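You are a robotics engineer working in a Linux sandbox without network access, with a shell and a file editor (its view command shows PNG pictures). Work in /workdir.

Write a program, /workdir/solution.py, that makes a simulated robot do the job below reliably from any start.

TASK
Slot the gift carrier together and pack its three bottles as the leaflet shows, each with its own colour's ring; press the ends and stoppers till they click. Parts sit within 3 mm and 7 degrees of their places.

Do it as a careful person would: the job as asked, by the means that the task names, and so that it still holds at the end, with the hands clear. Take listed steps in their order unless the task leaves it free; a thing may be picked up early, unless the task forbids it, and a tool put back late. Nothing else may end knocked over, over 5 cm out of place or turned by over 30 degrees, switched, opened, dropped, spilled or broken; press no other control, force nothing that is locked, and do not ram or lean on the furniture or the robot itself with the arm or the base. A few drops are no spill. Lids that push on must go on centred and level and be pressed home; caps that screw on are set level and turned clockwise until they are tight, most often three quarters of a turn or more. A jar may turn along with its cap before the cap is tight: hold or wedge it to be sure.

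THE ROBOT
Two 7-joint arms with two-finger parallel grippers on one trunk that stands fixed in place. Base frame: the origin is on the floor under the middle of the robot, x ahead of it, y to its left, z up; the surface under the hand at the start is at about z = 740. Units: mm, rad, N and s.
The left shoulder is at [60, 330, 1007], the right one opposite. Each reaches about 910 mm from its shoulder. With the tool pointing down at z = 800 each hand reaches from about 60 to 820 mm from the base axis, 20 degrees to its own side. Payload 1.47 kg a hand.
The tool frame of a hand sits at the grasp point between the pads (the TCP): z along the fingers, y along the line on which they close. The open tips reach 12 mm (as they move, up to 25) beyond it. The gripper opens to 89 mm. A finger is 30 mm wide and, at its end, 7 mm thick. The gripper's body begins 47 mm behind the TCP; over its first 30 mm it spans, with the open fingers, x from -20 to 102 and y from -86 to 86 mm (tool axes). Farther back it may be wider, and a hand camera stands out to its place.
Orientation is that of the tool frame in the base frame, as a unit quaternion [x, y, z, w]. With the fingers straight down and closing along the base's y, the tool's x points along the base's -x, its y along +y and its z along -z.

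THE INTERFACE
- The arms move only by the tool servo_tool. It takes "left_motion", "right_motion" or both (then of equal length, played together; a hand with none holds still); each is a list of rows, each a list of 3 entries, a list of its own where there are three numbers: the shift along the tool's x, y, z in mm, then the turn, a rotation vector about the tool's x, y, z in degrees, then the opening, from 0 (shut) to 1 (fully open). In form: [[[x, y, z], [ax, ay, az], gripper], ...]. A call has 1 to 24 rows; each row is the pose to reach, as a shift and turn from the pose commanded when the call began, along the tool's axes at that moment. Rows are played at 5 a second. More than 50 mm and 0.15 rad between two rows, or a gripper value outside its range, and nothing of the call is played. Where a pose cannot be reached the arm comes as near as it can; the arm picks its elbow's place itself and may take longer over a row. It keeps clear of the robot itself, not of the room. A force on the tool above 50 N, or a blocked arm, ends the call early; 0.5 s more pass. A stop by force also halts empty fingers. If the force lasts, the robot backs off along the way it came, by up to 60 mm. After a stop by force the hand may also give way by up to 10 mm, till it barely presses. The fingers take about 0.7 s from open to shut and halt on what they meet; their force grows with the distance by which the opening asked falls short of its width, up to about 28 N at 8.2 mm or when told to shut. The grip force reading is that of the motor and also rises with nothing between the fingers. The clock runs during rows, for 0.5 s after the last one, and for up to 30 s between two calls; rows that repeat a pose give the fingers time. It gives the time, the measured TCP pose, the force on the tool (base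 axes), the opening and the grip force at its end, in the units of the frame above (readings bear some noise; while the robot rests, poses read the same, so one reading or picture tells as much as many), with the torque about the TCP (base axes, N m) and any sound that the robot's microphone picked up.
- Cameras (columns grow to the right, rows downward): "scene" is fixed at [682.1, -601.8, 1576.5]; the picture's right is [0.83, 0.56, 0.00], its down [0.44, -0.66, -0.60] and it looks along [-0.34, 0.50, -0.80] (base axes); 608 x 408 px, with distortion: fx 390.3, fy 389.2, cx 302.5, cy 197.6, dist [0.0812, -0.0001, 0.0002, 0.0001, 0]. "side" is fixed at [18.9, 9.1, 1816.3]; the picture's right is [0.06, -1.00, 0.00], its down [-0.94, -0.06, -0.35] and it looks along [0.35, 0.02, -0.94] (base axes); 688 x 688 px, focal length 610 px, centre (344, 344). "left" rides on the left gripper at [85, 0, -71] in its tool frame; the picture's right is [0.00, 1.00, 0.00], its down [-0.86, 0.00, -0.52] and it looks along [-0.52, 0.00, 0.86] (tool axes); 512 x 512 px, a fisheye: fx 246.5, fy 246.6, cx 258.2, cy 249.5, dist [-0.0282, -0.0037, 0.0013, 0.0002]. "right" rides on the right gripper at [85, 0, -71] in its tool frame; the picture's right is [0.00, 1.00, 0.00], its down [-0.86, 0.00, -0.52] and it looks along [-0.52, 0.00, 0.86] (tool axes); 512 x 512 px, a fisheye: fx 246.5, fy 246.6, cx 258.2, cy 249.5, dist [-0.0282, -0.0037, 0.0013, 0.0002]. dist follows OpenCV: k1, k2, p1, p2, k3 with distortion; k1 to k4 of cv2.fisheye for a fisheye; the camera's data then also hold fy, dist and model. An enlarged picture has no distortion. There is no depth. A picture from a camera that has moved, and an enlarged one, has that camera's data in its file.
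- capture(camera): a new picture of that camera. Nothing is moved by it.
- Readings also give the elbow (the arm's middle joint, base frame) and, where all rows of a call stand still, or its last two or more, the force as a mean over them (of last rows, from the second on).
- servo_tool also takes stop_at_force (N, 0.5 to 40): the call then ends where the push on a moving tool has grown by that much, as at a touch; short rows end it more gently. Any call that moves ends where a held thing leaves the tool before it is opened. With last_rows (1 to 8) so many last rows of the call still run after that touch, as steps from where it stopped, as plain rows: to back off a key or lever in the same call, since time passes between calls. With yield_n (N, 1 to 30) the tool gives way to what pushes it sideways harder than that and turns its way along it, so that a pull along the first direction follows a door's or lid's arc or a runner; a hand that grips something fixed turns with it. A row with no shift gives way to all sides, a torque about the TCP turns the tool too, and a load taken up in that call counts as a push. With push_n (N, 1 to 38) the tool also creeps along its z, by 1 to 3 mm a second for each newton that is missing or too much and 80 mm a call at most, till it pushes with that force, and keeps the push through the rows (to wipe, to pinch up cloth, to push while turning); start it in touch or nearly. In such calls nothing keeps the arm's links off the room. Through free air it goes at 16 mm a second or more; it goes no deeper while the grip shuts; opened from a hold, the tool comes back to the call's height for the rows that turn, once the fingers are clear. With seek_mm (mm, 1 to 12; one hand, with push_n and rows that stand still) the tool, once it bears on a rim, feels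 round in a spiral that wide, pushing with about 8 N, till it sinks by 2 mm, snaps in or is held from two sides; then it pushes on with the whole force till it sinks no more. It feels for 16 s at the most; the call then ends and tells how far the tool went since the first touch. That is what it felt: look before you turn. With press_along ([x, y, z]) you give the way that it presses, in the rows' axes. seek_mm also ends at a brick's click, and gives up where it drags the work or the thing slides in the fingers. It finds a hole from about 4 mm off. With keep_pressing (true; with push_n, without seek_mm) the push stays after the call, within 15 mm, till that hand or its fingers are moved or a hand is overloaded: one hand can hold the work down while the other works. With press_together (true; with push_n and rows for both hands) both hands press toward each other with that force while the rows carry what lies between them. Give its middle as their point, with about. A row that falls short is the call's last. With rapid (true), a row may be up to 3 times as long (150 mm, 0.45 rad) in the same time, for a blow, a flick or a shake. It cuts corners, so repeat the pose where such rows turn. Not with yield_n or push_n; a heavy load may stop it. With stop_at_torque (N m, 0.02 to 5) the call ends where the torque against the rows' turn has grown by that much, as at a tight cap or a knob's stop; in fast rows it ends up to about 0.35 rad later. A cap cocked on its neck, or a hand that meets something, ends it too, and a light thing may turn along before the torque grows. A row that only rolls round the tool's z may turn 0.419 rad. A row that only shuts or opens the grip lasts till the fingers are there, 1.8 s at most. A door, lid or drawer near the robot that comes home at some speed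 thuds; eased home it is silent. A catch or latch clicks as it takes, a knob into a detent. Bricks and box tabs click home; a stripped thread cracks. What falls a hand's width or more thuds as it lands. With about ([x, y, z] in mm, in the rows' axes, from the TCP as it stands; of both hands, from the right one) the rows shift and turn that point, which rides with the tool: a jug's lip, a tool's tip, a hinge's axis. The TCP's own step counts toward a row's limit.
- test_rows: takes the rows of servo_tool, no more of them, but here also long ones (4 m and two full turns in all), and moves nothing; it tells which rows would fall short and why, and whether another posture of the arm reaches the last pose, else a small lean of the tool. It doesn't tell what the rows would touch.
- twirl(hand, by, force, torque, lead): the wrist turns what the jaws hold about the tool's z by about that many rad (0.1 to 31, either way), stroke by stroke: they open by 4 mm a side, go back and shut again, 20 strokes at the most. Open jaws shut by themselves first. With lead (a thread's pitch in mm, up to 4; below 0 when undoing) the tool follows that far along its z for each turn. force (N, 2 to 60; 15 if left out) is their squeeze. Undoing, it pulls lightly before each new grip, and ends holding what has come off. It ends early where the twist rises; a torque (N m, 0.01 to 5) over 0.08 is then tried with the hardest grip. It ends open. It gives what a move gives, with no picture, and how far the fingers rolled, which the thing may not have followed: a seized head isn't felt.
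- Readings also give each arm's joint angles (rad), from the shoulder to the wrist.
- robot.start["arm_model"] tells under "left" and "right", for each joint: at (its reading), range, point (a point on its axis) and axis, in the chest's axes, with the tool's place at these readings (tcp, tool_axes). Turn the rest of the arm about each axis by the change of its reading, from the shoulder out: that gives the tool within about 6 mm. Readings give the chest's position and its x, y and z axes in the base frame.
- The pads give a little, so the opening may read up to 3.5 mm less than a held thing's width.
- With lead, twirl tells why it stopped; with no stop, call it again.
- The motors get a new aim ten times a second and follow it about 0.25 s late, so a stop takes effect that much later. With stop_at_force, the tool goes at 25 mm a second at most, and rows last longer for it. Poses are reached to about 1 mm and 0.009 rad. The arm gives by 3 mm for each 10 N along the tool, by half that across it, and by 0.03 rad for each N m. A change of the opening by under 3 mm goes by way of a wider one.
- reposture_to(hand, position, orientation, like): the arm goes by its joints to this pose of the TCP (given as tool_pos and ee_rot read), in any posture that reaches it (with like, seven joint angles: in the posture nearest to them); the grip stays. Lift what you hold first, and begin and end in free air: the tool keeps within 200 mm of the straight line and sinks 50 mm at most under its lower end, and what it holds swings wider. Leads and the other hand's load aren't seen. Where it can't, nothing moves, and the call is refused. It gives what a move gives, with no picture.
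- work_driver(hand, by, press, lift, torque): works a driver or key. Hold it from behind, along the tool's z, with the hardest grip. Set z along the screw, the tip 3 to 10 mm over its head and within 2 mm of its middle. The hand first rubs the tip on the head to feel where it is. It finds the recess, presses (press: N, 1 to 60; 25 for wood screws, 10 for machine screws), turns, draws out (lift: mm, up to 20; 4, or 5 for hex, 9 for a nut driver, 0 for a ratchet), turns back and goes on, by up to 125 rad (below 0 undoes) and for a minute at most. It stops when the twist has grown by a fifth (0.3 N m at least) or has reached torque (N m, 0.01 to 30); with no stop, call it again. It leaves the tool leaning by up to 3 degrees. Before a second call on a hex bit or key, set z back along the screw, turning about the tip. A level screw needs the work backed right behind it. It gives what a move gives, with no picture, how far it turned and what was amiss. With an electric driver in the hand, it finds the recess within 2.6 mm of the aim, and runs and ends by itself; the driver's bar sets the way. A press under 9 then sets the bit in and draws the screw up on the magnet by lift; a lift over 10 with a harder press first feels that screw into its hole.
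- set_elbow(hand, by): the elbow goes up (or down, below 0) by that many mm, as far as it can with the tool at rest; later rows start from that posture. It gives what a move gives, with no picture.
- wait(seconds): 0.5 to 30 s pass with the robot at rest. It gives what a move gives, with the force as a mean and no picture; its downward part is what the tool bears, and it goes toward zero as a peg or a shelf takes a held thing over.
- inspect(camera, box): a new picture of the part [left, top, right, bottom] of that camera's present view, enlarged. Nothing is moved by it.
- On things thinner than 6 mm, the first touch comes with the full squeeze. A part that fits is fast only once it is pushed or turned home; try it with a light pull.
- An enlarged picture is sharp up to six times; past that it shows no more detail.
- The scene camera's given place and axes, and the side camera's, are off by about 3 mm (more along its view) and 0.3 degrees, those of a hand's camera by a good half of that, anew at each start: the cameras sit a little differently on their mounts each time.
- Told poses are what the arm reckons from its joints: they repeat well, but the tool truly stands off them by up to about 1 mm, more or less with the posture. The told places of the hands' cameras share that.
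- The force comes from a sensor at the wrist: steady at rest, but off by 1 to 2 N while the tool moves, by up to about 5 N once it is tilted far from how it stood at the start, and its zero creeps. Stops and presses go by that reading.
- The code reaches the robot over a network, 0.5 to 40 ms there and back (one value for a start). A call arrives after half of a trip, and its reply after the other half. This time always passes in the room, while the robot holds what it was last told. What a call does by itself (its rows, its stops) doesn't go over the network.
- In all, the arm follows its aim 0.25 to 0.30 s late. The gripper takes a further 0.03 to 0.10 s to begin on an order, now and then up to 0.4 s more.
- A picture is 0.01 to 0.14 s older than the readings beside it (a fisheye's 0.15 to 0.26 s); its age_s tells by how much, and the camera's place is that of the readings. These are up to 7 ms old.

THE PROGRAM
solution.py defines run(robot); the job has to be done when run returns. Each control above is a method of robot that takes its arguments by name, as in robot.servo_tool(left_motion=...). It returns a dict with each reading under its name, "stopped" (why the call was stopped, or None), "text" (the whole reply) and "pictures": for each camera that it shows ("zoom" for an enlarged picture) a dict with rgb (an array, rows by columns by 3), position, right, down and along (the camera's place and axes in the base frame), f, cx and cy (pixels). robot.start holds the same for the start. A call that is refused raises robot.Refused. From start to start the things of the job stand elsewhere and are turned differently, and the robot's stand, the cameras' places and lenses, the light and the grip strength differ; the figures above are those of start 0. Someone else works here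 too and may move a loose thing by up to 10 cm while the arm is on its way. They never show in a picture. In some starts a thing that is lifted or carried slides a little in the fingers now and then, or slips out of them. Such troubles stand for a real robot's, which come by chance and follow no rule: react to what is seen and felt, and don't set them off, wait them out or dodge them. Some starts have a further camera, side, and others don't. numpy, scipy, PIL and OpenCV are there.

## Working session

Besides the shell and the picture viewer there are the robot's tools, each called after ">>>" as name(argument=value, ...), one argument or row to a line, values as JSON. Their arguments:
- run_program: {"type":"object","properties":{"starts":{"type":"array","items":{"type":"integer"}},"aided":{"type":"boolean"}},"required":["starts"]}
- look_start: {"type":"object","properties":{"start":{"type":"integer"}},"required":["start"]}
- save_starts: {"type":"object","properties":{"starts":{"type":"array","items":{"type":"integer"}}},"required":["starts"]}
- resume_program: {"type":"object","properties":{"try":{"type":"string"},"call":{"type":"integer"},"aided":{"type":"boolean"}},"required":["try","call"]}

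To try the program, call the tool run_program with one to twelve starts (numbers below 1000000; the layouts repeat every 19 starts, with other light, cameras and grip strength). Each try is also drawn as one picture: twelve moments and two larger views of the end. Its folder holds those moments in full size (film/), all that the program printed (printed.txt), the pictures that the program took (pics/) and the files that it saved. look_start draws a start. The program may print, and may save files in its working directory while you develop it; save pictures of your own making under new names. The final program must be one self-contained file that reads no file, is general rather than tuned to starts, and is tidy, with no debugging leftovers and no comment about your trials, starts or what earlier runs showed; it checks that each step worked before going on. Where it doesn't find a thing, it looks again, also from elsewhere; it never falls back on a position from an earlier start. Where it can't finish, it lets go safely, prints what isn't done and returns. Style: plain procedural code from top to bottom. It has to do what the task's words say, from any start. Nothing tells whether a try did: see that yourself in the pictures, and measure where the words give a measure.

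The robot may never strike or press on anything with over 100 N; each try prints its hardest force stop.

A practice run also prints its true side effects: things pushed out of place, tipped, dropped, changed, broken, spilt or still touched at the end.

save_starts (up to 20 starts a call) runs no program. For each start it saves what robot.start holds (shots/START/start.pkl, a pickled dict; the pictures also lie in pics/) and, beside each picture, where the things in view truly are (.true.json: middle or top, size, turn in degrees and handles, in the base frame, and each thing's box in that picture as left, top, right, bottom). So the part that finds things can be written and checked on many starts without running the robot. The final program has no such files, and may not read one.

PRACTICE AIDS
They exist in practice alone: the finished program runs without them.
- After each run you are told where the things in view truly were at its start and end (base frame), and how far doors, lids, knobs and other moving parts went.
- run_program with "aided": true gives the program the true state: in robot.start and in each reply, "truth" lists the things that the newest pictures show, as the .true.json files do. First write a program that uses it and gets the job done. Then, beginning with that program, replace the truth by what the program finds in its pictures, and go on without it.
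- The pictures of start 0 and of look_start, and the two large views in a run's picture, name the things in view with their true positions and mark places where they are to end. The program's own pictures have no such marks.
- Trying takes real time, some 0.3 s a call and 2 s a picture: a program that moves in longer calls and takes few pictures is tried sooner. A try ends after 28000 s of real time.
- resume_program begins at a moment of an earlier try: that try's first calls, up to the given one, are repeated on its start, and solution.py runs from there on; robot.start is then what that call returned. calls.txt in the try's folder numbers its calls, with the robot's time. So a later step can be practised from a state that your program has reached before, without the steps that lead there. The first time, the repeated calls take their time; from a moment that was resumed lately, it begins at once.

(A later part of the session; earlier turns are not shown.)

```bash
cd /workdir && ls && wc -l src/*.py && cat mk.sh && cat dev/ok.py
```

```text
__pycache__
dev
lg.sh
mk.sh
mont.py
pics
runs
shots
solution.py
src
start0
tt.py
v
   336 src/a_shapes.py
   315 src/b_vision.py
   191 src/c_find.py
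   474 src/d_plan.py
   254 src/e_move.py
   487 src/f_work.py
   306 src/g_job.py
  2363 total
#!/bin/bash
# mk.sh [final | extra files]
cd /workdir
if [ "$1" = final ]; then cat src/*.py | grep -v '#dev$' > solution.py
else cat src/*.py dev/hooks.py "$@" > solution.py; fi
python3 -m py_compile solution.py && wc -l solution.py
"""ok.py RUN : one line per start from the logs"""
import sys,glob,re
for d in sorted(glob.glob(f'/workdir/runs/{sys.argv[1]}_start*')):
    t=open(d+'/log.txt').read(); p=open(d+'/printed.txt').read().strip()[:90]
    ev=[w+(str(n) if n>1 else '') for w in('FOUND','TURN','HELPER','ASIDE','PUSH','RAKE','COAXED','STUCK','NO ROUTE','EXC','thud') for n in [t.count(w)] if n]
    print(d.split('start')[1],'steps',t.count('STEP'),'regrips',t.count('REGRIP'),'feels',t.count(' feel '),*ev,'|',p)
```

```bash
cd /workdir && cat src/g_job.py
```

```text
# ---------------------------------------------------------------- making room

def put_down(cell, hand, seat):
    """Sets the held thing down at the seat, by touch, and looks whether it stays there; True if it is let go."""
    thing = cell["held"][hand]
    above = shift(z=35) @ seat @ thing["grip"]
    if not (fly(cell, hand, above, descend=False) and move(cell, hand, above, stride=5.0, rest=2, stop_at_force=8)):
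        return False
    sight_held(cell, hand, look(cell, hand, outline_of(thing)))
    tip, axes = inverse(thing["grip"])[:3, 3], (turn(z=yaw_of(seat))[:3, :3] * [1, 1, -1]).T
    fall = max(0.0, height_over_tips(thing, cell["aim"][hand], thing["width"]) - np.ptp(outline_of(thing)[:, 2]))
    if not feel_in(cell, hand, shift(z=11 + fall) @ seat @ thing["grip"], tip, axes, (2.0, 0.6, 4.0, 2.8), 8):
        return False
    height = thing["pose"][2, 3] - seat[2, 3] - fall
    move(cell, hand, shift(z=-height - 3) @ cell["aim"][hand], stride=1.0, stop_at_force=2.5)
    let_go(cell, hand, "loose")
    thing["pose"] = shift(*(thing["pose"] - seat)[:2, 3]) @ seat
    if not sight_thing(cell, thing, [look(cell, hand, outline_of(thing))], 2.0):
        find_again(cell, thing)
    return True


def free_hand(cell, hand, guesses=()):
    """Sets what the hand holds down where it was, or on a free spot; looks for it if it has slipped out."""
    thing = cell["held"][hand]
    if still_held(cell, hand):
        maps, fingers = room_maps(cell), hand_points(thing["width"] + 7)
        seats = free_spots(cell, thing, of_kind(cell["things"], "floor"))
        seats.insert(3 * (thing["kind"] == "bar"), thing["rested"])
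        seats = [seat for seat in seats
                 if station_cost(maps, hand, shift(z=4) @ seat @ thing["grip"], fingers) < np.inf]
        for seat in seats[:4]:
            if still_held(cell, hand) and put_down(cell, hand, seat):
                return
    if not still_held(cell, hand):
        cell["held"][hand] = None
        move(cell, hand, shift(z=40) @ cell["aim"][hand], stride=8.0, stop_at_force=10)
        find_again(cell, thing, [thing["rested"], *guesses])


def set_aside(cell, thing, later=None, floors=()):
    """Moves a thing to a free spot, from which it can go to its place in the later world if one is given.

    False if there is no way to try it.
    """
    for spot in free_spots(cell, thing, list(floors) + of_kind(cell["things"], "floor")):
        plan = plan_move(cell, thing, {"pose": spot, "gate": 35 * spot[2, :3], "drops": [0.0]})
        if plan and later:
            moved = dict(thing, pose=spot)
            others = [other for other in later[0]["things"] if other.get("real", other) is not thing]
            plan = plan_move(dict(later[0], things=others + [moved]), moved, later[1]) and plan
        if plan:
            log('ASIDE', thing["kind"], at(thing), spot[:3, 3], brief(plan))  #dev
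            if pick(cell, thing, plan):
                put_down(cell, plan["hand"], plan["seat"])
            return True
    return False


def drag(cell, thing):
    """Draws a low thing that the fingers cannot get round out into the open, with the fingertips on top of it."""
    plan = (fallen(thing) or thing["kind"] not in ("end", "bottle")) and plan_drag(cell, thing)
    log('DRAG', thing["kind"], at(thing), plan and (plan[0], plan[1][:3, 3], plan[1][:3, 2], plan[2]))  #dev
    if plan:
        hand, tool, way = plan
        cell["opening"][hand] = 0.0
        if travel(cell, hand, shift(z=35) @ tool):
            if not move(cell, hand, shift(z=-20) @ tool, stride=4.0, stop_at_force=3):
                aim = cell["aim"][hand]
                poses = [aim] * 3 + along_path(aim, [shift(*way) @ aim], 6.0)
                play(cell, hand, poses, push_n=5, press_along=(-aim[2, :3]).tolist())
            move(cell, hand, shift(z=35) @ cell["aim"][hand], stride=12.0)
        find_again(cell, thing)


def free_ways(cell, thing, things, lengths):
    """Ways along the thing's axes on which it could slide among the things."""
    maps = room_maps(dict(cell, things=things), [thing])
    for length, angle in product(lengths, range(0, 360, 90)):
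        way = turn(z=yaw_of(thing["pose"]) + angle)[:3, 0] * length
        if all(room_on_ground(cell, maps, thing["kind"], shift(*way * part) @ thing["pose"]) >= 0
               for part in spaced(0.15, 1, 6 / length)):
            yield way


def plan_push(cell, thing, way):
    """The hand that best pushes a flat thing along the way, its opening, and its pose behind the thing; or None."""
    maps, forward = room_maps(cell, [thing]), thing["pose"][:3, :3].T @ unit(way) * [1, 1, 0]
    behind = -forward * (np.abs(forward) @ SHAPES[thing["kind"]]["solids"][0, 3:6] + 23)
    opening, options = 50.0 * (thing["kind"] == "floor"), []
    for hand, heading, tilt in product(HANDS, (0, 180), (0, 14)):
        tool = tool_over(behind + (4 + tilt / 4) * UP, np.degrees(np.arctan2(forward[1], forward[0])) + heading, tilt)
        tool = tool @ shift(z=-finger_reach(opening))
        costs = [station_cost(maps, hand, shift(*way * part) @ thing["pose"] @ tool, hand_points(opening))
                 for part in (0, 0.3, 0.7, 1.1)]
        options.append((max(costs) + TILTS[tilt], (hand, opening, tool)))
    cost, plan = min(options, key=lambda option: option[0])
    return plan if cost < np.inf else None


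def push(cell, thing, way):
    """Pushes a flat thing along the table with the edges of the fingers; True if it is found after that."""
    hand, cell["opening"][hand], tool = plan_push(cell, thing, way)
    log('PUSH', thing["kind"], at(thing), way, hand)  #dev
    if not travel(cell, hand, shift(z=90) @ thing["pose"] @ tool):
        return False
    if sighted(cell, [thing], [look(cell, hand, outline_of(thing))], (2.5, 2.5, 1, 0.1, 0.1, 1.5)):
        start, high = thing["pose"] @ tool, shift(z=90)
        if move(cell, hand, shift(z=25) @ start, start, stride=8.0, stop_at_force=5):
            move(cell, hand, shift(*way + 7 * unit(way)) @ start, stride=4.0, stop_at_force=16)
            thing["pose"] = shift(*(cell["aim"][hand] - start)[:3, 3] * [1, 1, 0] - 7 * unit(way)) @ thing["pose"]
        back = shift(*-5 * unit(way)) @ cell["aim"][hand]
        move(cell, hand, back, back, high @ back, stride=8.0, rest=2)
        if sighted(cell, [thing], [look(cell, hand, outline_of(thing))], (5, 5, 0.5, 0.1, 0.1, 4)):
            return True
    return find_carrier(cell) if thing["kind"] == "floor" else find_again(cell, thing)


def move_floor(cell):
    """Pushes the floor to where every part can be fitted, after clearing the way."""
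    floor = of_kind(cell["things"], "floor")[0]
    fixed = [thing for thing in cell["things"] if thing["kind"] not in GRIPS]
    loose = [thing for thing in cell["things"] if thing["kind"] in GRIPS]
    options = []
    for way in free_ways(cell, floor, fixed, (30, 55, 90)):
        sweep = [dict(floor, pose=shift(*way * part) @ floor["pose"]) for part in (0.3, 0.65, 1)]
        blockers = [thing for thing in loose
                    if min(distance_to_carrier(stage, outline_of(thing)) for stage in sweep) < 12]
        cost = np.linalg.norm(sweep[-1]["pose"][:2, 3] - [470, 20]) + 40 * len(blockers)
        options.append((cost, way, sweep, blockers))
    for _, way, sweep, blockers in sorted(options, key=lambda option: option[0])[:6]:
        rest = [thing for thing in cell["things"] if not any(thing is other for other in blockers + [floor])]
        snags = rehearse(dict(cell, things=rest + sweep[-1:]))
        if (plan_push(dict(cell, things=rest), floor, way)
                and all(can_place(world, thing["kind"], place) for world, thing, place in snags)):
            return set_aside(cell, blockers[0], floors=sweep) if blockers else push(cell, floor, way)
    return False


def make_room(cell):
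    """Moves one thing that would be in the way later on, or out of reach by then; False if there is none."""
    floor = of_kind(cell["things"], "floor")[0]
    loose = sorted((thing for thing in cell["things"] if thing["kind"] in GRIPS and thing["state"] == "loose"),
                   key=lambda thing: distance_to_carrier(floor, outline_of(thing)))
    if loose and distance_to_carrier(floor, outline_of(loose[0])) < 1.5:
        if not set_aside(cell, loose[0]):
            drag(cell, loose[0])
        return True
    for world, thing, place in rehearse(cell):
        log('SNAG', thing["kind"], at(thing))  #dev
        if not can_place(world, thing["kind"], place):
            for blocker in loose[:4]:
                rest = [other for other in world["things"] if other["real"] is not blocker or other["state"] == "set"]
                if can_place(dict(world, things=rest), thing["kind"], place):
                    set_aside(cell, blocker)
                    return True
            return len(built_parts(cell)) == 1 and move_floor(cell)
        elif not can_take(world, thing):
            thing = thing["real"]
            if can_take(cell, thing):
                set_aside(cell, thing, (world, place))
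                return True
            for blocker in sorted(loose, key=lambda other: np.linalg.norm((other["pose"] - thing["pose"])[:2, 3]))[1:4]:
                if can_take(dict(cell, things=[other for other in cell["things"] if other is not blocker]), thing):
                    set_aside(cell, blocker)
                    return True
    return False


def make_handy(cell, thing, place):
    """Brings a thing that cannot go to its place in one grip to where it can."""
    plan = face_down(thing) and plan_turning(cell, thing)
    if plan:
        log('TURN', at(thing), brief(plan), plan["swings"]["left"][0][2, 3])  #dev
        turn_over(cell, thing, plan)
        return
    if thing["kind"] == "bar" and not fallen(thing) and not can_take(cell, thing):
        rest = [other for other in cell["things"] if other is not thing]
        for way in free_ways(cell, thing, rest, (40, 60, 85, 115)):
            short = dict(thing, pose=shift(*way - 8 * unit(way)) @ thing["pose"])
            if plan_push(cell, thing, way) and can_take(dict(cell, things=rest), short):
                push(cell, thing, way)
                return
    if not set_aside(cell, thing, (cell, place)):
        drag(cell, thing)


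# ---------------------------------------------------------------- the job

def bring_and_fit(cell, hand, plan, seat, gate):
    """Takes the held part to the carrier, fits it and lets go; seat and gate are poses on the floor."""
    thing, floor = cell["held"][hand], of_kind(cell["things"], "floor")[0]
    anchor = anchor_for(cell, thing["kind"], seat)
    if thing["kind"] == "bar":
        return fit_bar(cell, hand, seat, np.sign((inverse(seat) @ gate)[0, 3]))
    done = (fly(cell, hand, floor["pose"] @ gate @ thing["grip"], descend=False)
            and sight_carrier(cell, look(cell, hand, outline_of(floor)), 2.5)
            and move(cell, hand, floor["pose"] @ gate @ thing["grip"])
            and fit_part(cell, hand, anchor, inverse(anchor["seat"]) @ seat, plan["drop"]))
    if done:
        let_go(cell, hand, "set", floor["pose"][:3, :3] @ (gate - seat)[:3, 3] * [1, 1, 0])
        thing.update(seat=seat, pose=anchor["pose"] @ inverse(anchor["seat"]) @ seat)
    return done


def stays_in_seat(cell, hand, part):
    """Looks at a part that has been let go; where it seems not to be in its seat, looks again from two sides."""
    move(cell, hand, shift(z=40) @ cell["aim"][hand], rest=2)
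    view = look(cell, hand, np.r_[outline_of(part), around(middle_of(part)[0], 60)])
    log('   CHECK', in_sight(cell, part, [view]))  #dev
    if sight_carrier(cell, view, 1.0) and seen_in_seat(cell, part, [view]):
        return True
    return seen_in_seat(cell, part, find_carrier(cell))


def try_step(cell, kind, colour, seat):
    """Fetches a part of that kind and colour and fits it at its seat on the floor; True once it is there."""
    plan, thing = plan_step(cell, kind, colour, seat)
    floor = of_kind(cell["things"], "floor")[0]
    if not plan or face_down(thing):
        make_handy(cell, thing, place_on_carrier(cell["things"], kind, seat))
        return False
    log('STEP', colour, kind, seat[:2, 3], brief(plan), round(time.time() - T0))  #dev
    turned, gate = (inverse(floor["pose"]) @ plan[name] for name in ("seat", "gate"))
    hand = plan["hand"]
    cell["tried"].append(plan)
    if not pick(cell, thing, plan):
        return False
    if not bring_and_fit(cell, hand, plan, turned, gate):
        if cell["held"][hand]:
            free_hand(cell, hand, [floor["pose"] @ turned])
    elif cell["clicked"] or kind == "bar" or stays_in_seat(cell, hand, thing):
        return True
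    else:
        find_again(cell, thing)
    if not any(cell["held"].values()):
        find_carrier(cell)
    for other in of_kind(cell["things"], kind, colour):
        offset = outline_of(other) - outline_of(dict(other, pose=floor["pose"] @ turned))
        if other["state"] == "loose" and kind not in CLICKING and np.abs(offset).max() < 2.5:
            other.update(state="set", seat=turned)
            return True
    return False


def build(cell):
    """Works through the steps; gives up on one that fails again and again, or whose part is nowhere."""
    failures = 0
    while cell["steps"] and failures < 8 and not any(cell["held"].values()):
        kind, colour, seat = cell["steps"][0]
        if not any(thing["state"] == "loose" for thing in of_kind(cell["things"], kind, colour)):
            failures += 4
            search_table(cell, [], kind, lost=True)
        elif cell["rearranged"]:
            cell["rearranged"] = cell["clearings"] < 12 and make_room(cell)
            cell["clearings"] += cell["rearranged"]
        elif try_step(cell, kind, colour, seat):
            failures, cell["tried"], cell["steps"] = 0, [], cell["steps"][1:]
        else:
            failures += 1
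        for hand in HANDS:
            if cell["held"][hand]:
                free_hand(cell, hand)


def faults_of_carrier(cell):
    """Looks the carrier over; gives the parts that are not seen in their places, not even from right beside them."""
    views = find_carrier(cell)
    floor, *parts = built_parts(cell)
    faults = [part for part in parts if not views or not seen_in_seat(cell, part, views)]
    for aside in (130, -130):
        if faults:
            views = look_down_at(cell, *carry(floor["pose"], (faults[0]["seat"][0, 3], aside, 0))[:2])
            faults = [part for part in faults if not (in_sight(cell, part, views) and seen_in_seat(cell, part, views))]
            log('FAULTS', [name_of(part) for part in faults])  #dev
    return faults


def leave(cell):
    """Lowers whatever is still in a hand where it came from, lets go, and takes the hands away."""
    for hand in HANDS:
        thing = cell["held"][hand]
        if thing:
            fly(cell, hand, shift(*(thing["rested"] - thing["pose"])[:2, 3]) @ cell["aim"][hand], descend=False)
            fall = outline_of(thing)[:, 2].min() - TABLE
            move(cell, hand, shift(z=-fall) @ cell["aim"][hand], stride=5.0, stop_at_force=3)
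            let_go(cell, hand, "loose")
        park(cell, hand)


def run(robot):
    cell = new_cell(robot)
    try:
        survey(cell)
        for floor in of_kind(cell["things"], "floor"):
            floor["pose"] = floor["pose"] @ turn(z=180 * (floor["pose"][1, 0] < 0))
            build(cell)
        for part in [] if cell["steps"] else faults_of_carrier(cell):
            print("Not seen in its place:", name_of(part))
    except (robot.Refused, ValueError, IndexError) as trouble:
        print("Cannot go on:", trouble)
        import traceback; log('EXC', traceback.format_exc())  #dev
    if cell["steps"]:
        print("Not done:", ", ".join(name_of({"kind": kind, "colour": colour}) for kind, colour, _ in cell["steps"]))
    leave(cell)
    log('END', time.time() - T0)  #dev
```

```bash
cd /workdir && cat src/f_work.py
```

```text
# ---------------------------------------------------------------- keeping track

def built_parts(cell):
    return of_kind(cell["things"], "floor") + [thing for thing in cell["things"] if thing["state"] == "set"]


def forget(cell, thing):
    cell["things"][:] = [other for other in cell["things"] if other is not thing]


def sighted(cell, group, views, spread, least=0.6, frame=None):
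    """Measures the group, if the views show it near where it is believed to be."""
    before = [thing["pose"] for thing in group]
    met = measure(group, views, cell["things"], spread, frame)
    share = max(colour_share(thing, views, cell["things"]) for thing in group)
    log(f'   see v{views[-1]["n"]}', group[0]["kind"], len(group), f'met {met:.2f} share {share:.2f}', at(group[0]), untwist(inverse(before[0]) @ group[0]["pose"]).round(1), told(cell, group[0]))  #dev
    shot(cell, views[-1])  #dev
    if met > least and (share > 0.3 or met > 0.85):
        return True
    for thing, pose in zip(group, before):
        thing["pose"] = pose
    return False


def sight_thing(cell, thing, views, spread, least=0.6):
    """Measures a single thing; one that has fallen, leans or is held up may be askew as well."""
    kind = thing["kind"]
    if fallen(thing) or thing["pose"][2, 2] < 0.998:
        rolling = 1 + 3 * (kind in ("peg", "stopper")) * np.eye(6)[5]
        return sighted(cell, [thing], views, spread * ASKEW * rolling, least - 0.15, shift(*middle_of(thing)[0]))
    askew = 1.0 if thing["state"] == "shown" else 0.1
    turning = askew, askew + 0.2 * (kind == "bar"), 0.05 if kind in ROUND else spread / 2
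    return sighted(cell, [thing], views, (spread, spread, 1.0, *turning), least - 0.2 * face_down(thing))


def in_sight(cell, thing, views):
    shown = sum(len(edge_samples(thing, view, cell["things"])) for view in views)
    return shown > max(40, 0.25 * len(SHAPES[thing["kind"]]["edges"]))


def find_again(cell, thing, guesses=()):
    """Looks for a thing that is not where it was, and for any near it that have gone too; True if all are found."""
    x, y, _ = middle_of(thing)[0]
    forget(cell, thing)
    cell["unseen"] = 900.0
    views = look_down_at(cell, max(x, 435) + 75, y + 60) + look_down_at(cell, min(x, 590) - 15, y - 60)
    for other in [other for other in cell["things"] if other["kind"] in GRIPS and other["state"] == "loose"]:
        if np.linalg.norm(middle_of(other)[0][:2] - [x, y]) < 170 and in_sight(cell, other, views):
            if not sight_thing(cell, other, views, 2.5, 0.4):
                forget(cell, other)
    for guess in (new_thing(thing["kind"], thing["colour"], pose) for pose in guesses):
        if in_sight(cell, guess, views) and sighted(cell, [guess], views, (1.5, 1.5, 2.5, 0.3, 0.3, 0.6), 0.7):
            cell["things"].append(guess)
            break
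    found = search_table(cell, views, lost=True)
    cell.update(unseen=TABLE, rearranged=True)
    return found


def find_carrier(cell):
    """Looks for the floor, and what stands on it, round about where it was; gives the views if it is found."""
    parts = built_parts(cell)
    before, others = parts[0]["pose"], [thing for thing in cell["things"] if thing["state"] == "loose"]
    x, y, _ = before[:3, 3]
    cell["unseen"] = 965.0
    views = look_down_at(cell, x + 30, y + 90) + look_down_at(cell, x + 30, y - 90)
    cell["unseen"] = TABLE
    places = search(views, "floor", "dark", [x - 140, x + 140, y - 140, y + 140], [TABLE], np.arange(0, 180, 3), 6)
    trials = []
    for pose in [before] + [pose for _, pose in places]:
        pose = standing(*pose[:3, 3], yaw_of(before) + wrap(yaw_of(pose) - yaw_of(before), 180))
        group = [dict(part, pose=pose @ inverse(before) @ part["pose"]) for part in parts]
        rest = [thing for thing in others if thing is not parts[0]]
        trials.append((measure(group, views, rest + group, (4, 4, 0.5, 0.1, 0.1, 2)), group))
    met, group = max(trials, key=lambda trial: trial[0])
    log('  CARRIER', np.array([t[0] for t in trials]), at(group[0]))  #dev
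    if met > 0.45:
        cell["rearranged"] |= np.linalg.norm((group[0]["pose"] - before)[:2, 3]) > 6
        for part, seen in zip(parts, group):
            part["pose"] = seen["pose"]
    return views if met > 0.45 else []


def sight_carrier(cell, view, spread):
    parts = built_parts(cell)
    floor = parts[0]["pose"]
    levelled = standing(*floor[:2, 3], (floor[2, 3] + TABLE) / 2, yaw_of(floor)) @ inverse(floor)
    for part in parts:
        part["pose"] = levelled @ part["pose"]
    return sighted(cell, parts, [view], (spread, spread, 0.5, 0.1, 0.1, spread / 2), 0.45)


def seen_in_seat(cell, part, views):
    """False if the views show the part's seat, but not the part in it."""
    pose = part["pose"]
    there = not in_sight(cell, part, views) or sighted(cell, [part], views, (0.6, 0.6, 0.6, 0.2, 0.2, 0.2), 0.3)
    part["pose"] = pose
    return there


# How far a held thing may have sunk; its spread sideways, downward and in its swing; how likely that is.
SLIDES = ((0, 0.6, 0.6, 0.4, 0.05), (0, 3.0, 3.0, 5.0, -0.02), (7, 0.6, 5.0, 3.0, 0.0), (19, 0.6, 5.0, 3.0, -0.02),
          (-7, 1.0, 4.0, 3.0, -0.03))


def sight_held(cell, hand, view):
    """Measures how the held thing sits in the fingers; it may have slid or swung between them."""
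    thing, trials = cell["held"][hand], []
    frame, edge_on = view["tool"] @ shift(z=10), thing["kind"] == "end" and not fallen(thing)
    for sunk, aside, down, swing, bonus in SLIDES[:2] if edge_on else SLIDES:
        thing["pose"] = shift(z=-sunk) @ view["tool"] @ inverse(thing["grip"])
        met = measure([thing], [view], cell["things"], (aside, 0.3, 0.3 if edge_on else down, 0.3, swing, 0.3), frame)
        trials.append((met + bonus, thing["pose"]))
    met, pose = max(trials, key=lambda trial: trial[0])
    log(f'   held v{view["n"]}', thing["kind"], np.array([t[0] for t in trials]), untwist(inverse(frame) @ pose @ thing["grip"] @ shift(z=10)).round(1), told(cell, dict(thing, pose=pose)))  #dev
    if met > 0.4:
        thing["grip"] = inverse(pose) @ view["tool"]
    follow_hand(cell, hand)
    shot(cell, view)  #dev


# ---------------------------------------------------------------- taking and letting go

def height_over_tips(thing, tool, width):
    tips = carry(tool, [(x, 0, finger_reach(width)) for x in (-8, 8)])
    return outline_of(thing)[:, 2].max() - tips[:, 2].min()


def let_go(cell, hand, state, aside=np.zeros(3)):
    """Opens the fingers a little and draws them up off the thing."""
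    thing = cell["held"][hand]
    cell["held"][hand], thing["state"] = None, state
    set_fingers(cell, hand, thing["width"] + (5.5 if thing["kind"] == "divider" else 7))
    clear = shift(z=height_over_tips(thing, cell["aim"][hand], thing["width"]) + 14) @ cell["aim"][hand]
    move(cell, hand, clear, clear, shift(*aside) @ clear, stride=12.0, rest=0)


def shut_on(cell, thing, plan, above):
    """Lowers the open fingers round the thing and shuts them; True if it is between them, else they go up again."""
    hand, width, pose = plan["hand"], plan["width"], thing["pose"] @ turn(z=plan["turn"])
    goal = pose @ plan["grip"]
    if move(cell, hand, above @ goal, goal, stride=8.0, stop_at_force=7):
        set_fingers(cell, hand, 0.0)
        if holds_width(cell, hand, width):
            slack = untwist(inverse(goal) @ tool_pose(cell, hand)) * [1, 0, 1, 0, 1, 0]
            cell["held"][hand], cell["clicked"] = thing, False
            thing.update(state="held", width=width, grip=plan["grip"] @ twist(slack), rested=pose)
            return True
    set_fingers(cell, hand, plan["opening"])
    move(cell, hand, above @ goal)
    return False


def grasp(cell, thing, plan):
    """Looks at the thing twice on the way down and shuts the fingers on it; True if it is between them."""
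    hand, width, hold = plan["hand"], plan["width"], turn(z=plan["turn"]) @ plan["grip"]
    above = shift(*up_of(thing) * (height_over_tips(thing, thing["pose"] @ hold, width) + 16))
    cell["opening"][hand] = plan["opening"]
    if not travel(cell, hand, above @ thing["pose"] @ hold, descend=False):
        return False
    views, there, long = [], True, thing["kind"] == "bar"
    for radius, spread in ((100, 2.5), (35 if thing["kind"] in ROUND else 60, 1.2)):
        if there and (not views or move(cell, hand, above @ thing["pose"] @ hold, rest=2)):
            spot = carry(thing["pose"] @ hold, (0, 0, finger_reach(width)))
            ends = [spot + above[:3, 3], [*spot[:2], outline_of(thing)[:, 2].min()]]
            views.append(look(cell, hand, outline_of(thing) if long else np.r_[around(spot, radius), ends]))
            there = sight_thing(cell, thing, views, spread)
    if there and len(views) == 2 and measure([thing], views[1:], cell["things"], [0.1] * 6) > 0.45 + 0.3 * long:
        settle(thing, cell["things"], 0.5)
        if shut_on(cell, thing, plan, above):
            return True
    if thing["state"] == "loose":
        find_again(cell, thing)
    return False


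def hand_over(cell, thing, plan):
    """The helper takes the fallen thing from above and shows it upright; True once the other hand has it."""
    first, helper, taken = plan["helper"], plan["helper"]["hand"], False
    if not (pick(cell, thing, first) and fly(cell, helper, first["ready"])):
        return False
    if move(cell, helper, first["shown"], rest=3) and still_held(cell, helper):
        in_the_way, rested = new_thing("hand", None, tool_pose(cell, helper)), thing["rested"]
        cell["things"].append(in_the_way)
        thing["state"], cell["parked"][helper] = "shown", True
        taken = grasp(cell, thing, plan)
        if taken:
            cell["held"][helper] = None
            set_fingers(cell, helper, first["width"] + 9)
            move(cell, helper, cell["aim"][helper] @ shift(z=-70), stride=12.0)
        else:
            park(cell, plan["hand"])
        forget(cell, in_the_way)
        thing.update(state="held", rested=rested)
        cell["parked"][helper] = False
    move(cell, helper, first["ready"])
    if taken:
        park(cell, helper)
    return taken and still_held(cell, plan["hand"])


def pick(cell, thing, plan):
    """Takes the thing up as planned; True if the plan's hand holds it."""
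    if "helper" in plan:
        return hand_over(cell, thing, plan)
    if not grasp(cell, thing, plan):
        return False
    move(cell, plan["hand"], shift(*28 * up_of(thing)) @ cell["aim"][plan["hand"]], stride=5.0, stop_at_force=20)
    devheld(cell, plan["hand"])  #dev
    return still_held(cell, plan["hand"])


def take_from_front(cell, hand, ring):
    """Takes a ring that the other hand holds out toward this one; True if the fingers have it."""
    plan = dict(holds_for("ring")[0], hand=hand, turn=0, opening=cell["opening"][hand])
    pose = cell["aim"][hand] @ inverse(plan["grip"])
    pose[:3, 3] = carry(ring["pose"], 12 * UP)
    upright = new_thing("ring", ring["colour"], pose)
    forget(cell, ring)
    taken = (sighted(cell, [upright], [look(cell, hand, outline_of(upright))], (2.5, 2.5, 1.5, 0.4, 0.4, 0.05), 0.45)
             and shut_on(cell, upright, plan, shift(*25 * pose[:3, 2])))
    upright["rested"] = ring["rested"]
    cell["things"].append(upright if taken else ring)
    return taken


def turn_over(cell, ring, plan):
    """Passes a ring that lies face down from one hand to the other, front to front, so that its colour is on top."""
    giver, taker = plan["hand"], HANDS[plan["hand"] == "left"]
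    giving, taking = plan["swings"][giver], plan["swings"][taker]
    if not (pick(cell, ring, plan) and fly(cell, giver, giving[0])):
        return
    cell["parked"][giver], cell["opening"][taker] = True, 64.0
    if move(cell, giver, *giving, giving[-1] @ shift(z=70)) and travel(cell, taker, taking[0]):
        if move(cell, taker, *taking, rest=3) and still_held(cell, giver) and take_from_front(cell, taker, ring):
            cell["held"][giver] = None
            set_fingers(cell, giver, 60.0)
        move(cell, taker, *taking[::-1], stride=15.0)
    move(cell, giver, *giving[::-1], stride=15.0)
    cell["parked"][giver] = False
    park(cell, taker if cell["held"][giver] else giver)


# ---------------------------------------------------------------- fitting parts
# For each kind: how far above its seat it meets a rim, the force that seats it, and its mouth.
# A mouth is the play along and across it, the force that counts as a touch, and the depth that shows it is in.

FITS = {"end": (11.0, 16.0, (1.8, 0.6, 4.0, 2.8)), "side": (50.0, 11.0, (2.2, 2.2, 7.0, 6.0)),
        "divider": (40.0, 10.0, (2.2, 2.2, 6.0, 6.0)), "bottle": (69.5, 8.0, (1.8, 1.8, 4.0, 7.0)),
        "ring": (42.0, 3.0, (1.8, 1.8, 3.0, 6.0)), "stopper": (12.0, 16.0, (1.3, 1.3, 4.0, 2.8)),
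        "peg": (16.0, 4.0, (1.0, 1.0, 3.0, 2.8))}
CLICKING = ("end", "stopper")


def feel_in(cell, hand, touch, tip, axes, mouth, tries, pushes=1):
    """Tries the likeliest spots for an opening until the tip goes in.

    At the tool pose touch, the tip (tool frame) is believed to be at the opening's rim.
    The axes are two directions across the opening and the way in. A tip that is partly in may get further pushes.
    """
    slack, (force, depth) = np.array(mouth[:2]), mouth[2:]
    offsets = np.stack(np.meshgrid(*[np.arange(-20, 21) / 4] * 2, indexing="ij"), -1)
    square = (offsets ** 2).sum(2)
    belief = np.exp(-square / 2 / 0.6 ** 2) + 0.04 * np.exp(-square / 2 / 1.8 ** 2)
    middle, early = carry(touch, tip), 0
    for _ in range(tries):
        wanted = offsets.reshape(-1, 2)[gaussian_filter(belief, slack * 3, mode="constant").argmax()]
        move(cell, hand, shift(*np.r_[wanted, -3] @ axes) @ touch, stride=12.0)
        for _ in range(3):
            miss = wanted - axes[:2] @ (carry(tool_pose(cell, hand), tip) - middle)
            if (np.abs(miss) < np.maximum(0.3, slack * 0.4)).all():
                break
            move(cell, hand, shift(*miss @ axes[:2]) @ cell["aim"][hand])
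        reached = np.r_[wanted, -3]
        for _ in range(pushes):
            way = shift(*(depth + 2.2 - reached[2]) * axes[2])
            move(cell, hand, way @ cell["aim"][hand], stride=2.0, stop_at_force=force)
            reached = axes @ (carry(tool_pose(cell, hand), tip) - middle)
            log('   feel', wanted, reached)  #dev
            if not 1.5 < reached[2] < depth:
                break
        if reached[2] > depth or cell["clicked"] or not still_held(cell, hand):
            return still_held(cell, hand)
        move(cell, hand, shift(*-(reached[2] + 3) * axes[2]) @ cell["aim"][hand], rest=0)
        early += reached[2] < -2.2
        if early > 1:
            break
        belief *= 1 - 0.9 * np.clip(0.5 + (slack - np.abs(offsets - reached[:2])) / 0.8, 0, 1).prod(2)
    return False


def coax(cell, hand, down, force):
    """Works a part that has caught further in, with a steady push and a little swaying and rocking."""
    aim = cell["aim"][hand]
    poses = [aim @ shift(force / 5 * np.sin(angle), force / 8 * np.cos(angle)) @ turn(y=1.5 * np.sin(angle / 2))
             for angle in np.arange(1, 17) * np.pi / 2]
    play(cell, hand, poses + [aim] * 3, push_n=force, press_along=(down @ aim[:3, :3]).tolist())


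def height_over(thing, home):
    return home[:3, 2] @ (thing["pose"] - home)[:3, 3]


def press_home(cell, hand, home, drop):
    """Takes a part that has entered its seat the rest of the way, but for the drop; True once it is there."""
    thing, down = cell["held"][hand], -home[:3, 2]
    kind, force = thing["kind"], FITS[thing["kind"]][1]
    way = height_over(thing, home) + (-drop if drop else 2.5 + force / 3)
    move(cell, hand, shift(*way * down) @ cell["aim"][hand], stride=4.0, stop_at_force=force)
    log('   home?', round(height_over(thing, home), 1), cell["clicked"])  #dev
    for force in (10, 14) if kind in ("side", "divider", "bottle") else ():
        if height_over(thing, home) > 2.5 and still_held(cell, hand):
            coax(cell, hand, down, force)
            log('   COAXED', round(height_over(thing, home), 1))  #dev
    return cell["clicked"] or height_over(thing, home) < (1.5 if kind in CLICKING else drop + 2.2 if drop else 9.0)


def feel_length(cell, hand, ground):
    """Taps the held end on the ground, given as its pose there, to learn how far it has slid in the fingers."""
    end = cell["held"][hand]
    if move(cell, hand, shift(*(ground - end["pose"])[:2, 3]) @ cell["aim"][hand], stop_at_force=5):
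        if not move(cell, hand, shift(z=-15) @ ground @ end["grip"], stride=3.0, stop_at_force=4):
            slid = outline_of(end)[:, 2].min() - ground[2, 3]
            log('   SLID', round(slid, 1))  #dev
            if abs(slid) > 1.5 and still_held(cell, hand):
                end["grip"] = shift(z=slid) @ end["grip"]
    move(cell, hand, shift(z=7) @ cell["aim"][hand])


def fit_part(cell, hand, anchor, seat, drop):
    """Lowers the held part into its seat on the anchor; True once it is time to let go."""
    thing = cell["held"][hand]
    height, _, mouth = FITS[thing["kind"]]
    for lead in (0.0, 0.0, 1.4, -1.4):
        if thing["kind"] == "end":
            feel_length(cell, hand, anchor["pose"] @ shift(-14 * np.sign(seat[0, 3]), 0, height) @ seat)
        ready = anchor["pose"] @ seat @ shift(z=height + 7) @ thing["grip"]
        if not move(cell, hand, ready, stride=5.0, rest=2, stop_at_force=6):
            move(cell, hand, shift(z=7) @ cell["aim"][hand], rest=2)
        rim = around(carry(anchor["pose"] @ seat, height * UP), 65 if anchor["kind"] == "floor" else 30)
        view = look(cell, hand, np.r_[rim, outline_of(thing)])
        if not sight_carrier(cell, view, 1.0) and not sight_carrier(cell, look(cell, hand), 3.0):
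            break
        if anchor["kind"] == "bottle":
            sighted(cell, [anchor], [view], (0.7, 0.7, 0.4, 0.5, 0.5, 0.05))
        if anchor["kind"] == "bar" and not sighted(cell, [anchor], [view], (1.0, 0.6, 0.5, 0.1, 0.2, 0.3), 0.5):
            break
        sight_held(cell, hand, view)
        home = anchor["pose"] @ seat
        tip, axes = inverse(thing["grip"])[:3, 3], (home[:3, :3] * [1, 1, -1]).T
        if feel_in(cell, hand, home @ shift(lead, 0, height) @ thing["grip"], tip, axes, mouth, 5):
            if press_home(cell, hand, home, drop):
                return True
            move(cell, hand, shift(z=4) @ cell["aim"][hand])
            way_out = shift(z=height + 7 - height_over(thing, home)) @ cell["aim"][hand]
            if not move(cell, hand, way_out, stride=4.0, stop_at_force=3) and still_held(cell, hand):
                log('   STUCK')  #dev
                press_home(cell, hand, home, drop)
                return True
        if not still_held(cell, hand):
            break
    return False


def anchor_for(cell, kind, seat):
    """The part on which one of this kind is seated."""
    parts = of_kind(built_parts(cell), {"ring": "bottle", "stopper": "bottle", "peg": "bar"}.get(kind, "floor"))
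    return min(parts, key=lambda part: abs(part["seat"][0, 3] - seat[0, 3]))


# ---------------------------------------------------------------- threading the bar
# Held by its middle, the bar goes half-way through the near end and is left to wedge in the hole.
# Then it is taken between the ends, close to its tip, and goes through the far end.

def tipping(home, out, share=1.0):
    """How a bar that sticks out that far turns about the near hole when it is let go."""
    hole = home @ shift(94.5 * np.sign(out), 0, 6)
    angle = np.interp(abs(out), [30, 31, 70, 92, 97], [0, -4, -5, -6.2, 6.2])
    return hole @ turn(y=share * angle * np.sign(out)) @ inverse(hole)


def feel_for_hole(cell, hand, home, out):
    """Feels the held bar into the hole whose rim its tip meets when it sticks out that far."""
    grip, tail = cell["held"][hand]["grip"], np.sign(out)
    axes = np.array([home[:3, 1], home[:3, 2], -tail * home[:3, 0]])
    tip = carry(inverse(grip), (-120 * tail, 0, 6))
    return feel_in(cell, hand, home @ shift(out) @ grip, tip, axes, (1.8, 0.5, 3.0, 4.5), 8, 4)


def slide_bar(cell, hand, home, out):
    """Slides the held bar along till it sticks out that far; True if it does."""
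    bar = cell["held"][hand]
    for _ in range(3):
        to_go = out - sticks_out(bar, home)
        if abs(to_go) > 0.3 and still_held(cell, hand):
            move(cell, hand, shift(*to_go * home[:3, 0]) @ cell["aim"][hand], stride=5.0, stop_at_force=4.5)
    return abs(out - sticks_out(bar, home)) < 2 and still_held(cell, hand)


def start_bar(cell, hand, seat, tail):
    """Looks at the carrier and the held bar, and feels its tip into the near end; True once it is in."""
    bar, floor = cell["held"][hand], of_kind(cell["things"], "floor")[0]
    for _ in range(3):
        if not fly(cell, hand, floor["pose"] @ seat @ shift(90 * tail, 0, 50) @ bar["grip"]):
            break
        view = look(cell, hand)
        if not sight_carrier(cell, view, 2.5):
            break
        sight_held(cell, hand, view)
        home = floor["pose"] @ seat
        if not fly(cell, hand, home @ shift(BAR_CLEAR * tail) @ bar["grip"]):
            break
        sight_held(cell, hand, look(cell, hand))
        if still_held(cell, hand) and feel_for_hole(cell, hand, home, 219 * tail):
            return True
        if not slide_bar(cell, hand, home, BAR_CLEAR * tail):
            break
    return False


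def advance_bar(cell, hand, home):
    """Slides the held bar half-way in, or from there on till it is centred, and lets go of it."""
    bar = cell["held"][hand]
    out = sticks_out(bar, home)
    tail, through = np.sign(out), abs(out) < 25
    if 25 <= abs(out) <= BAR_HALFWAY + 4:
        through = slide_bar(cell, hand, home, 35 * tail) and feel_for_hole(cell, hand, home, 30 * tail)
    slide_bar(cell, hand, home, 0.0 if through else BAR_HALFWAY * tail)
    out = sticks_out(bar, home)
    log('   bar out', round(out, 1), through)  #dev
    if still_held(cell, hand):
        move(cell, hand, tipping(home, out, 0.75) @ cell["aim"][hand], stop_at_force=5)
    let_go(cell, hand, "set")
    bar["pose"] = tipping(home, out) @ home @ shift(out)


def sight_threaded(cell, bar, seat, views, least):
    """Measures how far the bar sticks out of the holes; True if the views show it in them."""
    home, trials = of_kind(cell["things"], "floor")[0]["pose"] @ seat, []
    believed = sticks_out(bar, home)
    for out in believed + np.arange(-30, 31, 6):
        bar["pose"], free = tipping(home, out) @ home @ shift(out), abs(out) > 30
        hole = bar["pose"] @ shift(94.5 * np.sign(out) - out, 0, 6)
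        met = measure([bar], views, cell["things"], (2.0, 0.3, 0.3, 0.2, 0.05 + 0.15 * free, 0.1 + 1.5 * free), hole)
        trials.append((met - abs(out - believed) / 400, bar["pose"]))
    met, pose = max(trials, key=lambda trial: trial[0])
    bar["pose"] = pose if met > least else trials[5][1]
    log(f'   threaded v{views[-1]["n"]}', np.array([t[0] for t in trials]), at(bar), told(cell, bar)); shot(cell, views[-1])  #dev
    return met > least


def fit_bar(cell, hand, seat, tail):
    """Threads the held bar through both ends; True once it has been let go and is seen to lie centred."""
    bar, floor, above = cell["held"][hand], of_kind(cell["things"], "floor")[0], shift(z=42)
    if not start_bar(cell, hand, seat, tail):
        return False
    bar["seat"] = seat
    for patience in np.linspace(0.6, 2.0, 7):
        if cell["held"][hand]:
            advance_bar(cell, hand, floor["pose"] @ seat)
        plan = plan_regrip(cell, bar, floor["pose"] @ seat)
        if not plan:
            break
        log('  REGRIP', brief(plan))  #dev
        hand, cell["opening"][plan["hand"]] = plan["hand"], plan["opening"]
        if not travel(cell, hand, above @ bar["pose"] @ plan["grip"]):
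            continue
        view = look(cell, hand)
        if not (sight_carrier(cell, view, 1.0) and sight_threaded(cell, bar, seat, [view], 0.78)):
            if sight_threaded(cell, bar, seat, find_carrier(cell) or [view], 0.6):
                continue
            find_again(cell, bar)
            break
        home = floor["pose"] @ seat
        out = sticks_out(bar, home)
        log('   bar seen out', round(out, 2))  #dev
        if abs(out) < patience:
            return True
        if shut_on(cell, bar, plan, above):
            move(cell, hand, inverse(tipping(home, out)) @ cell["aim"][hand], stop_at_force=6)
    if cell["held"][hand]:
        advance_bar(cell, hand, floor["pose"] @ seat)
    return False
```

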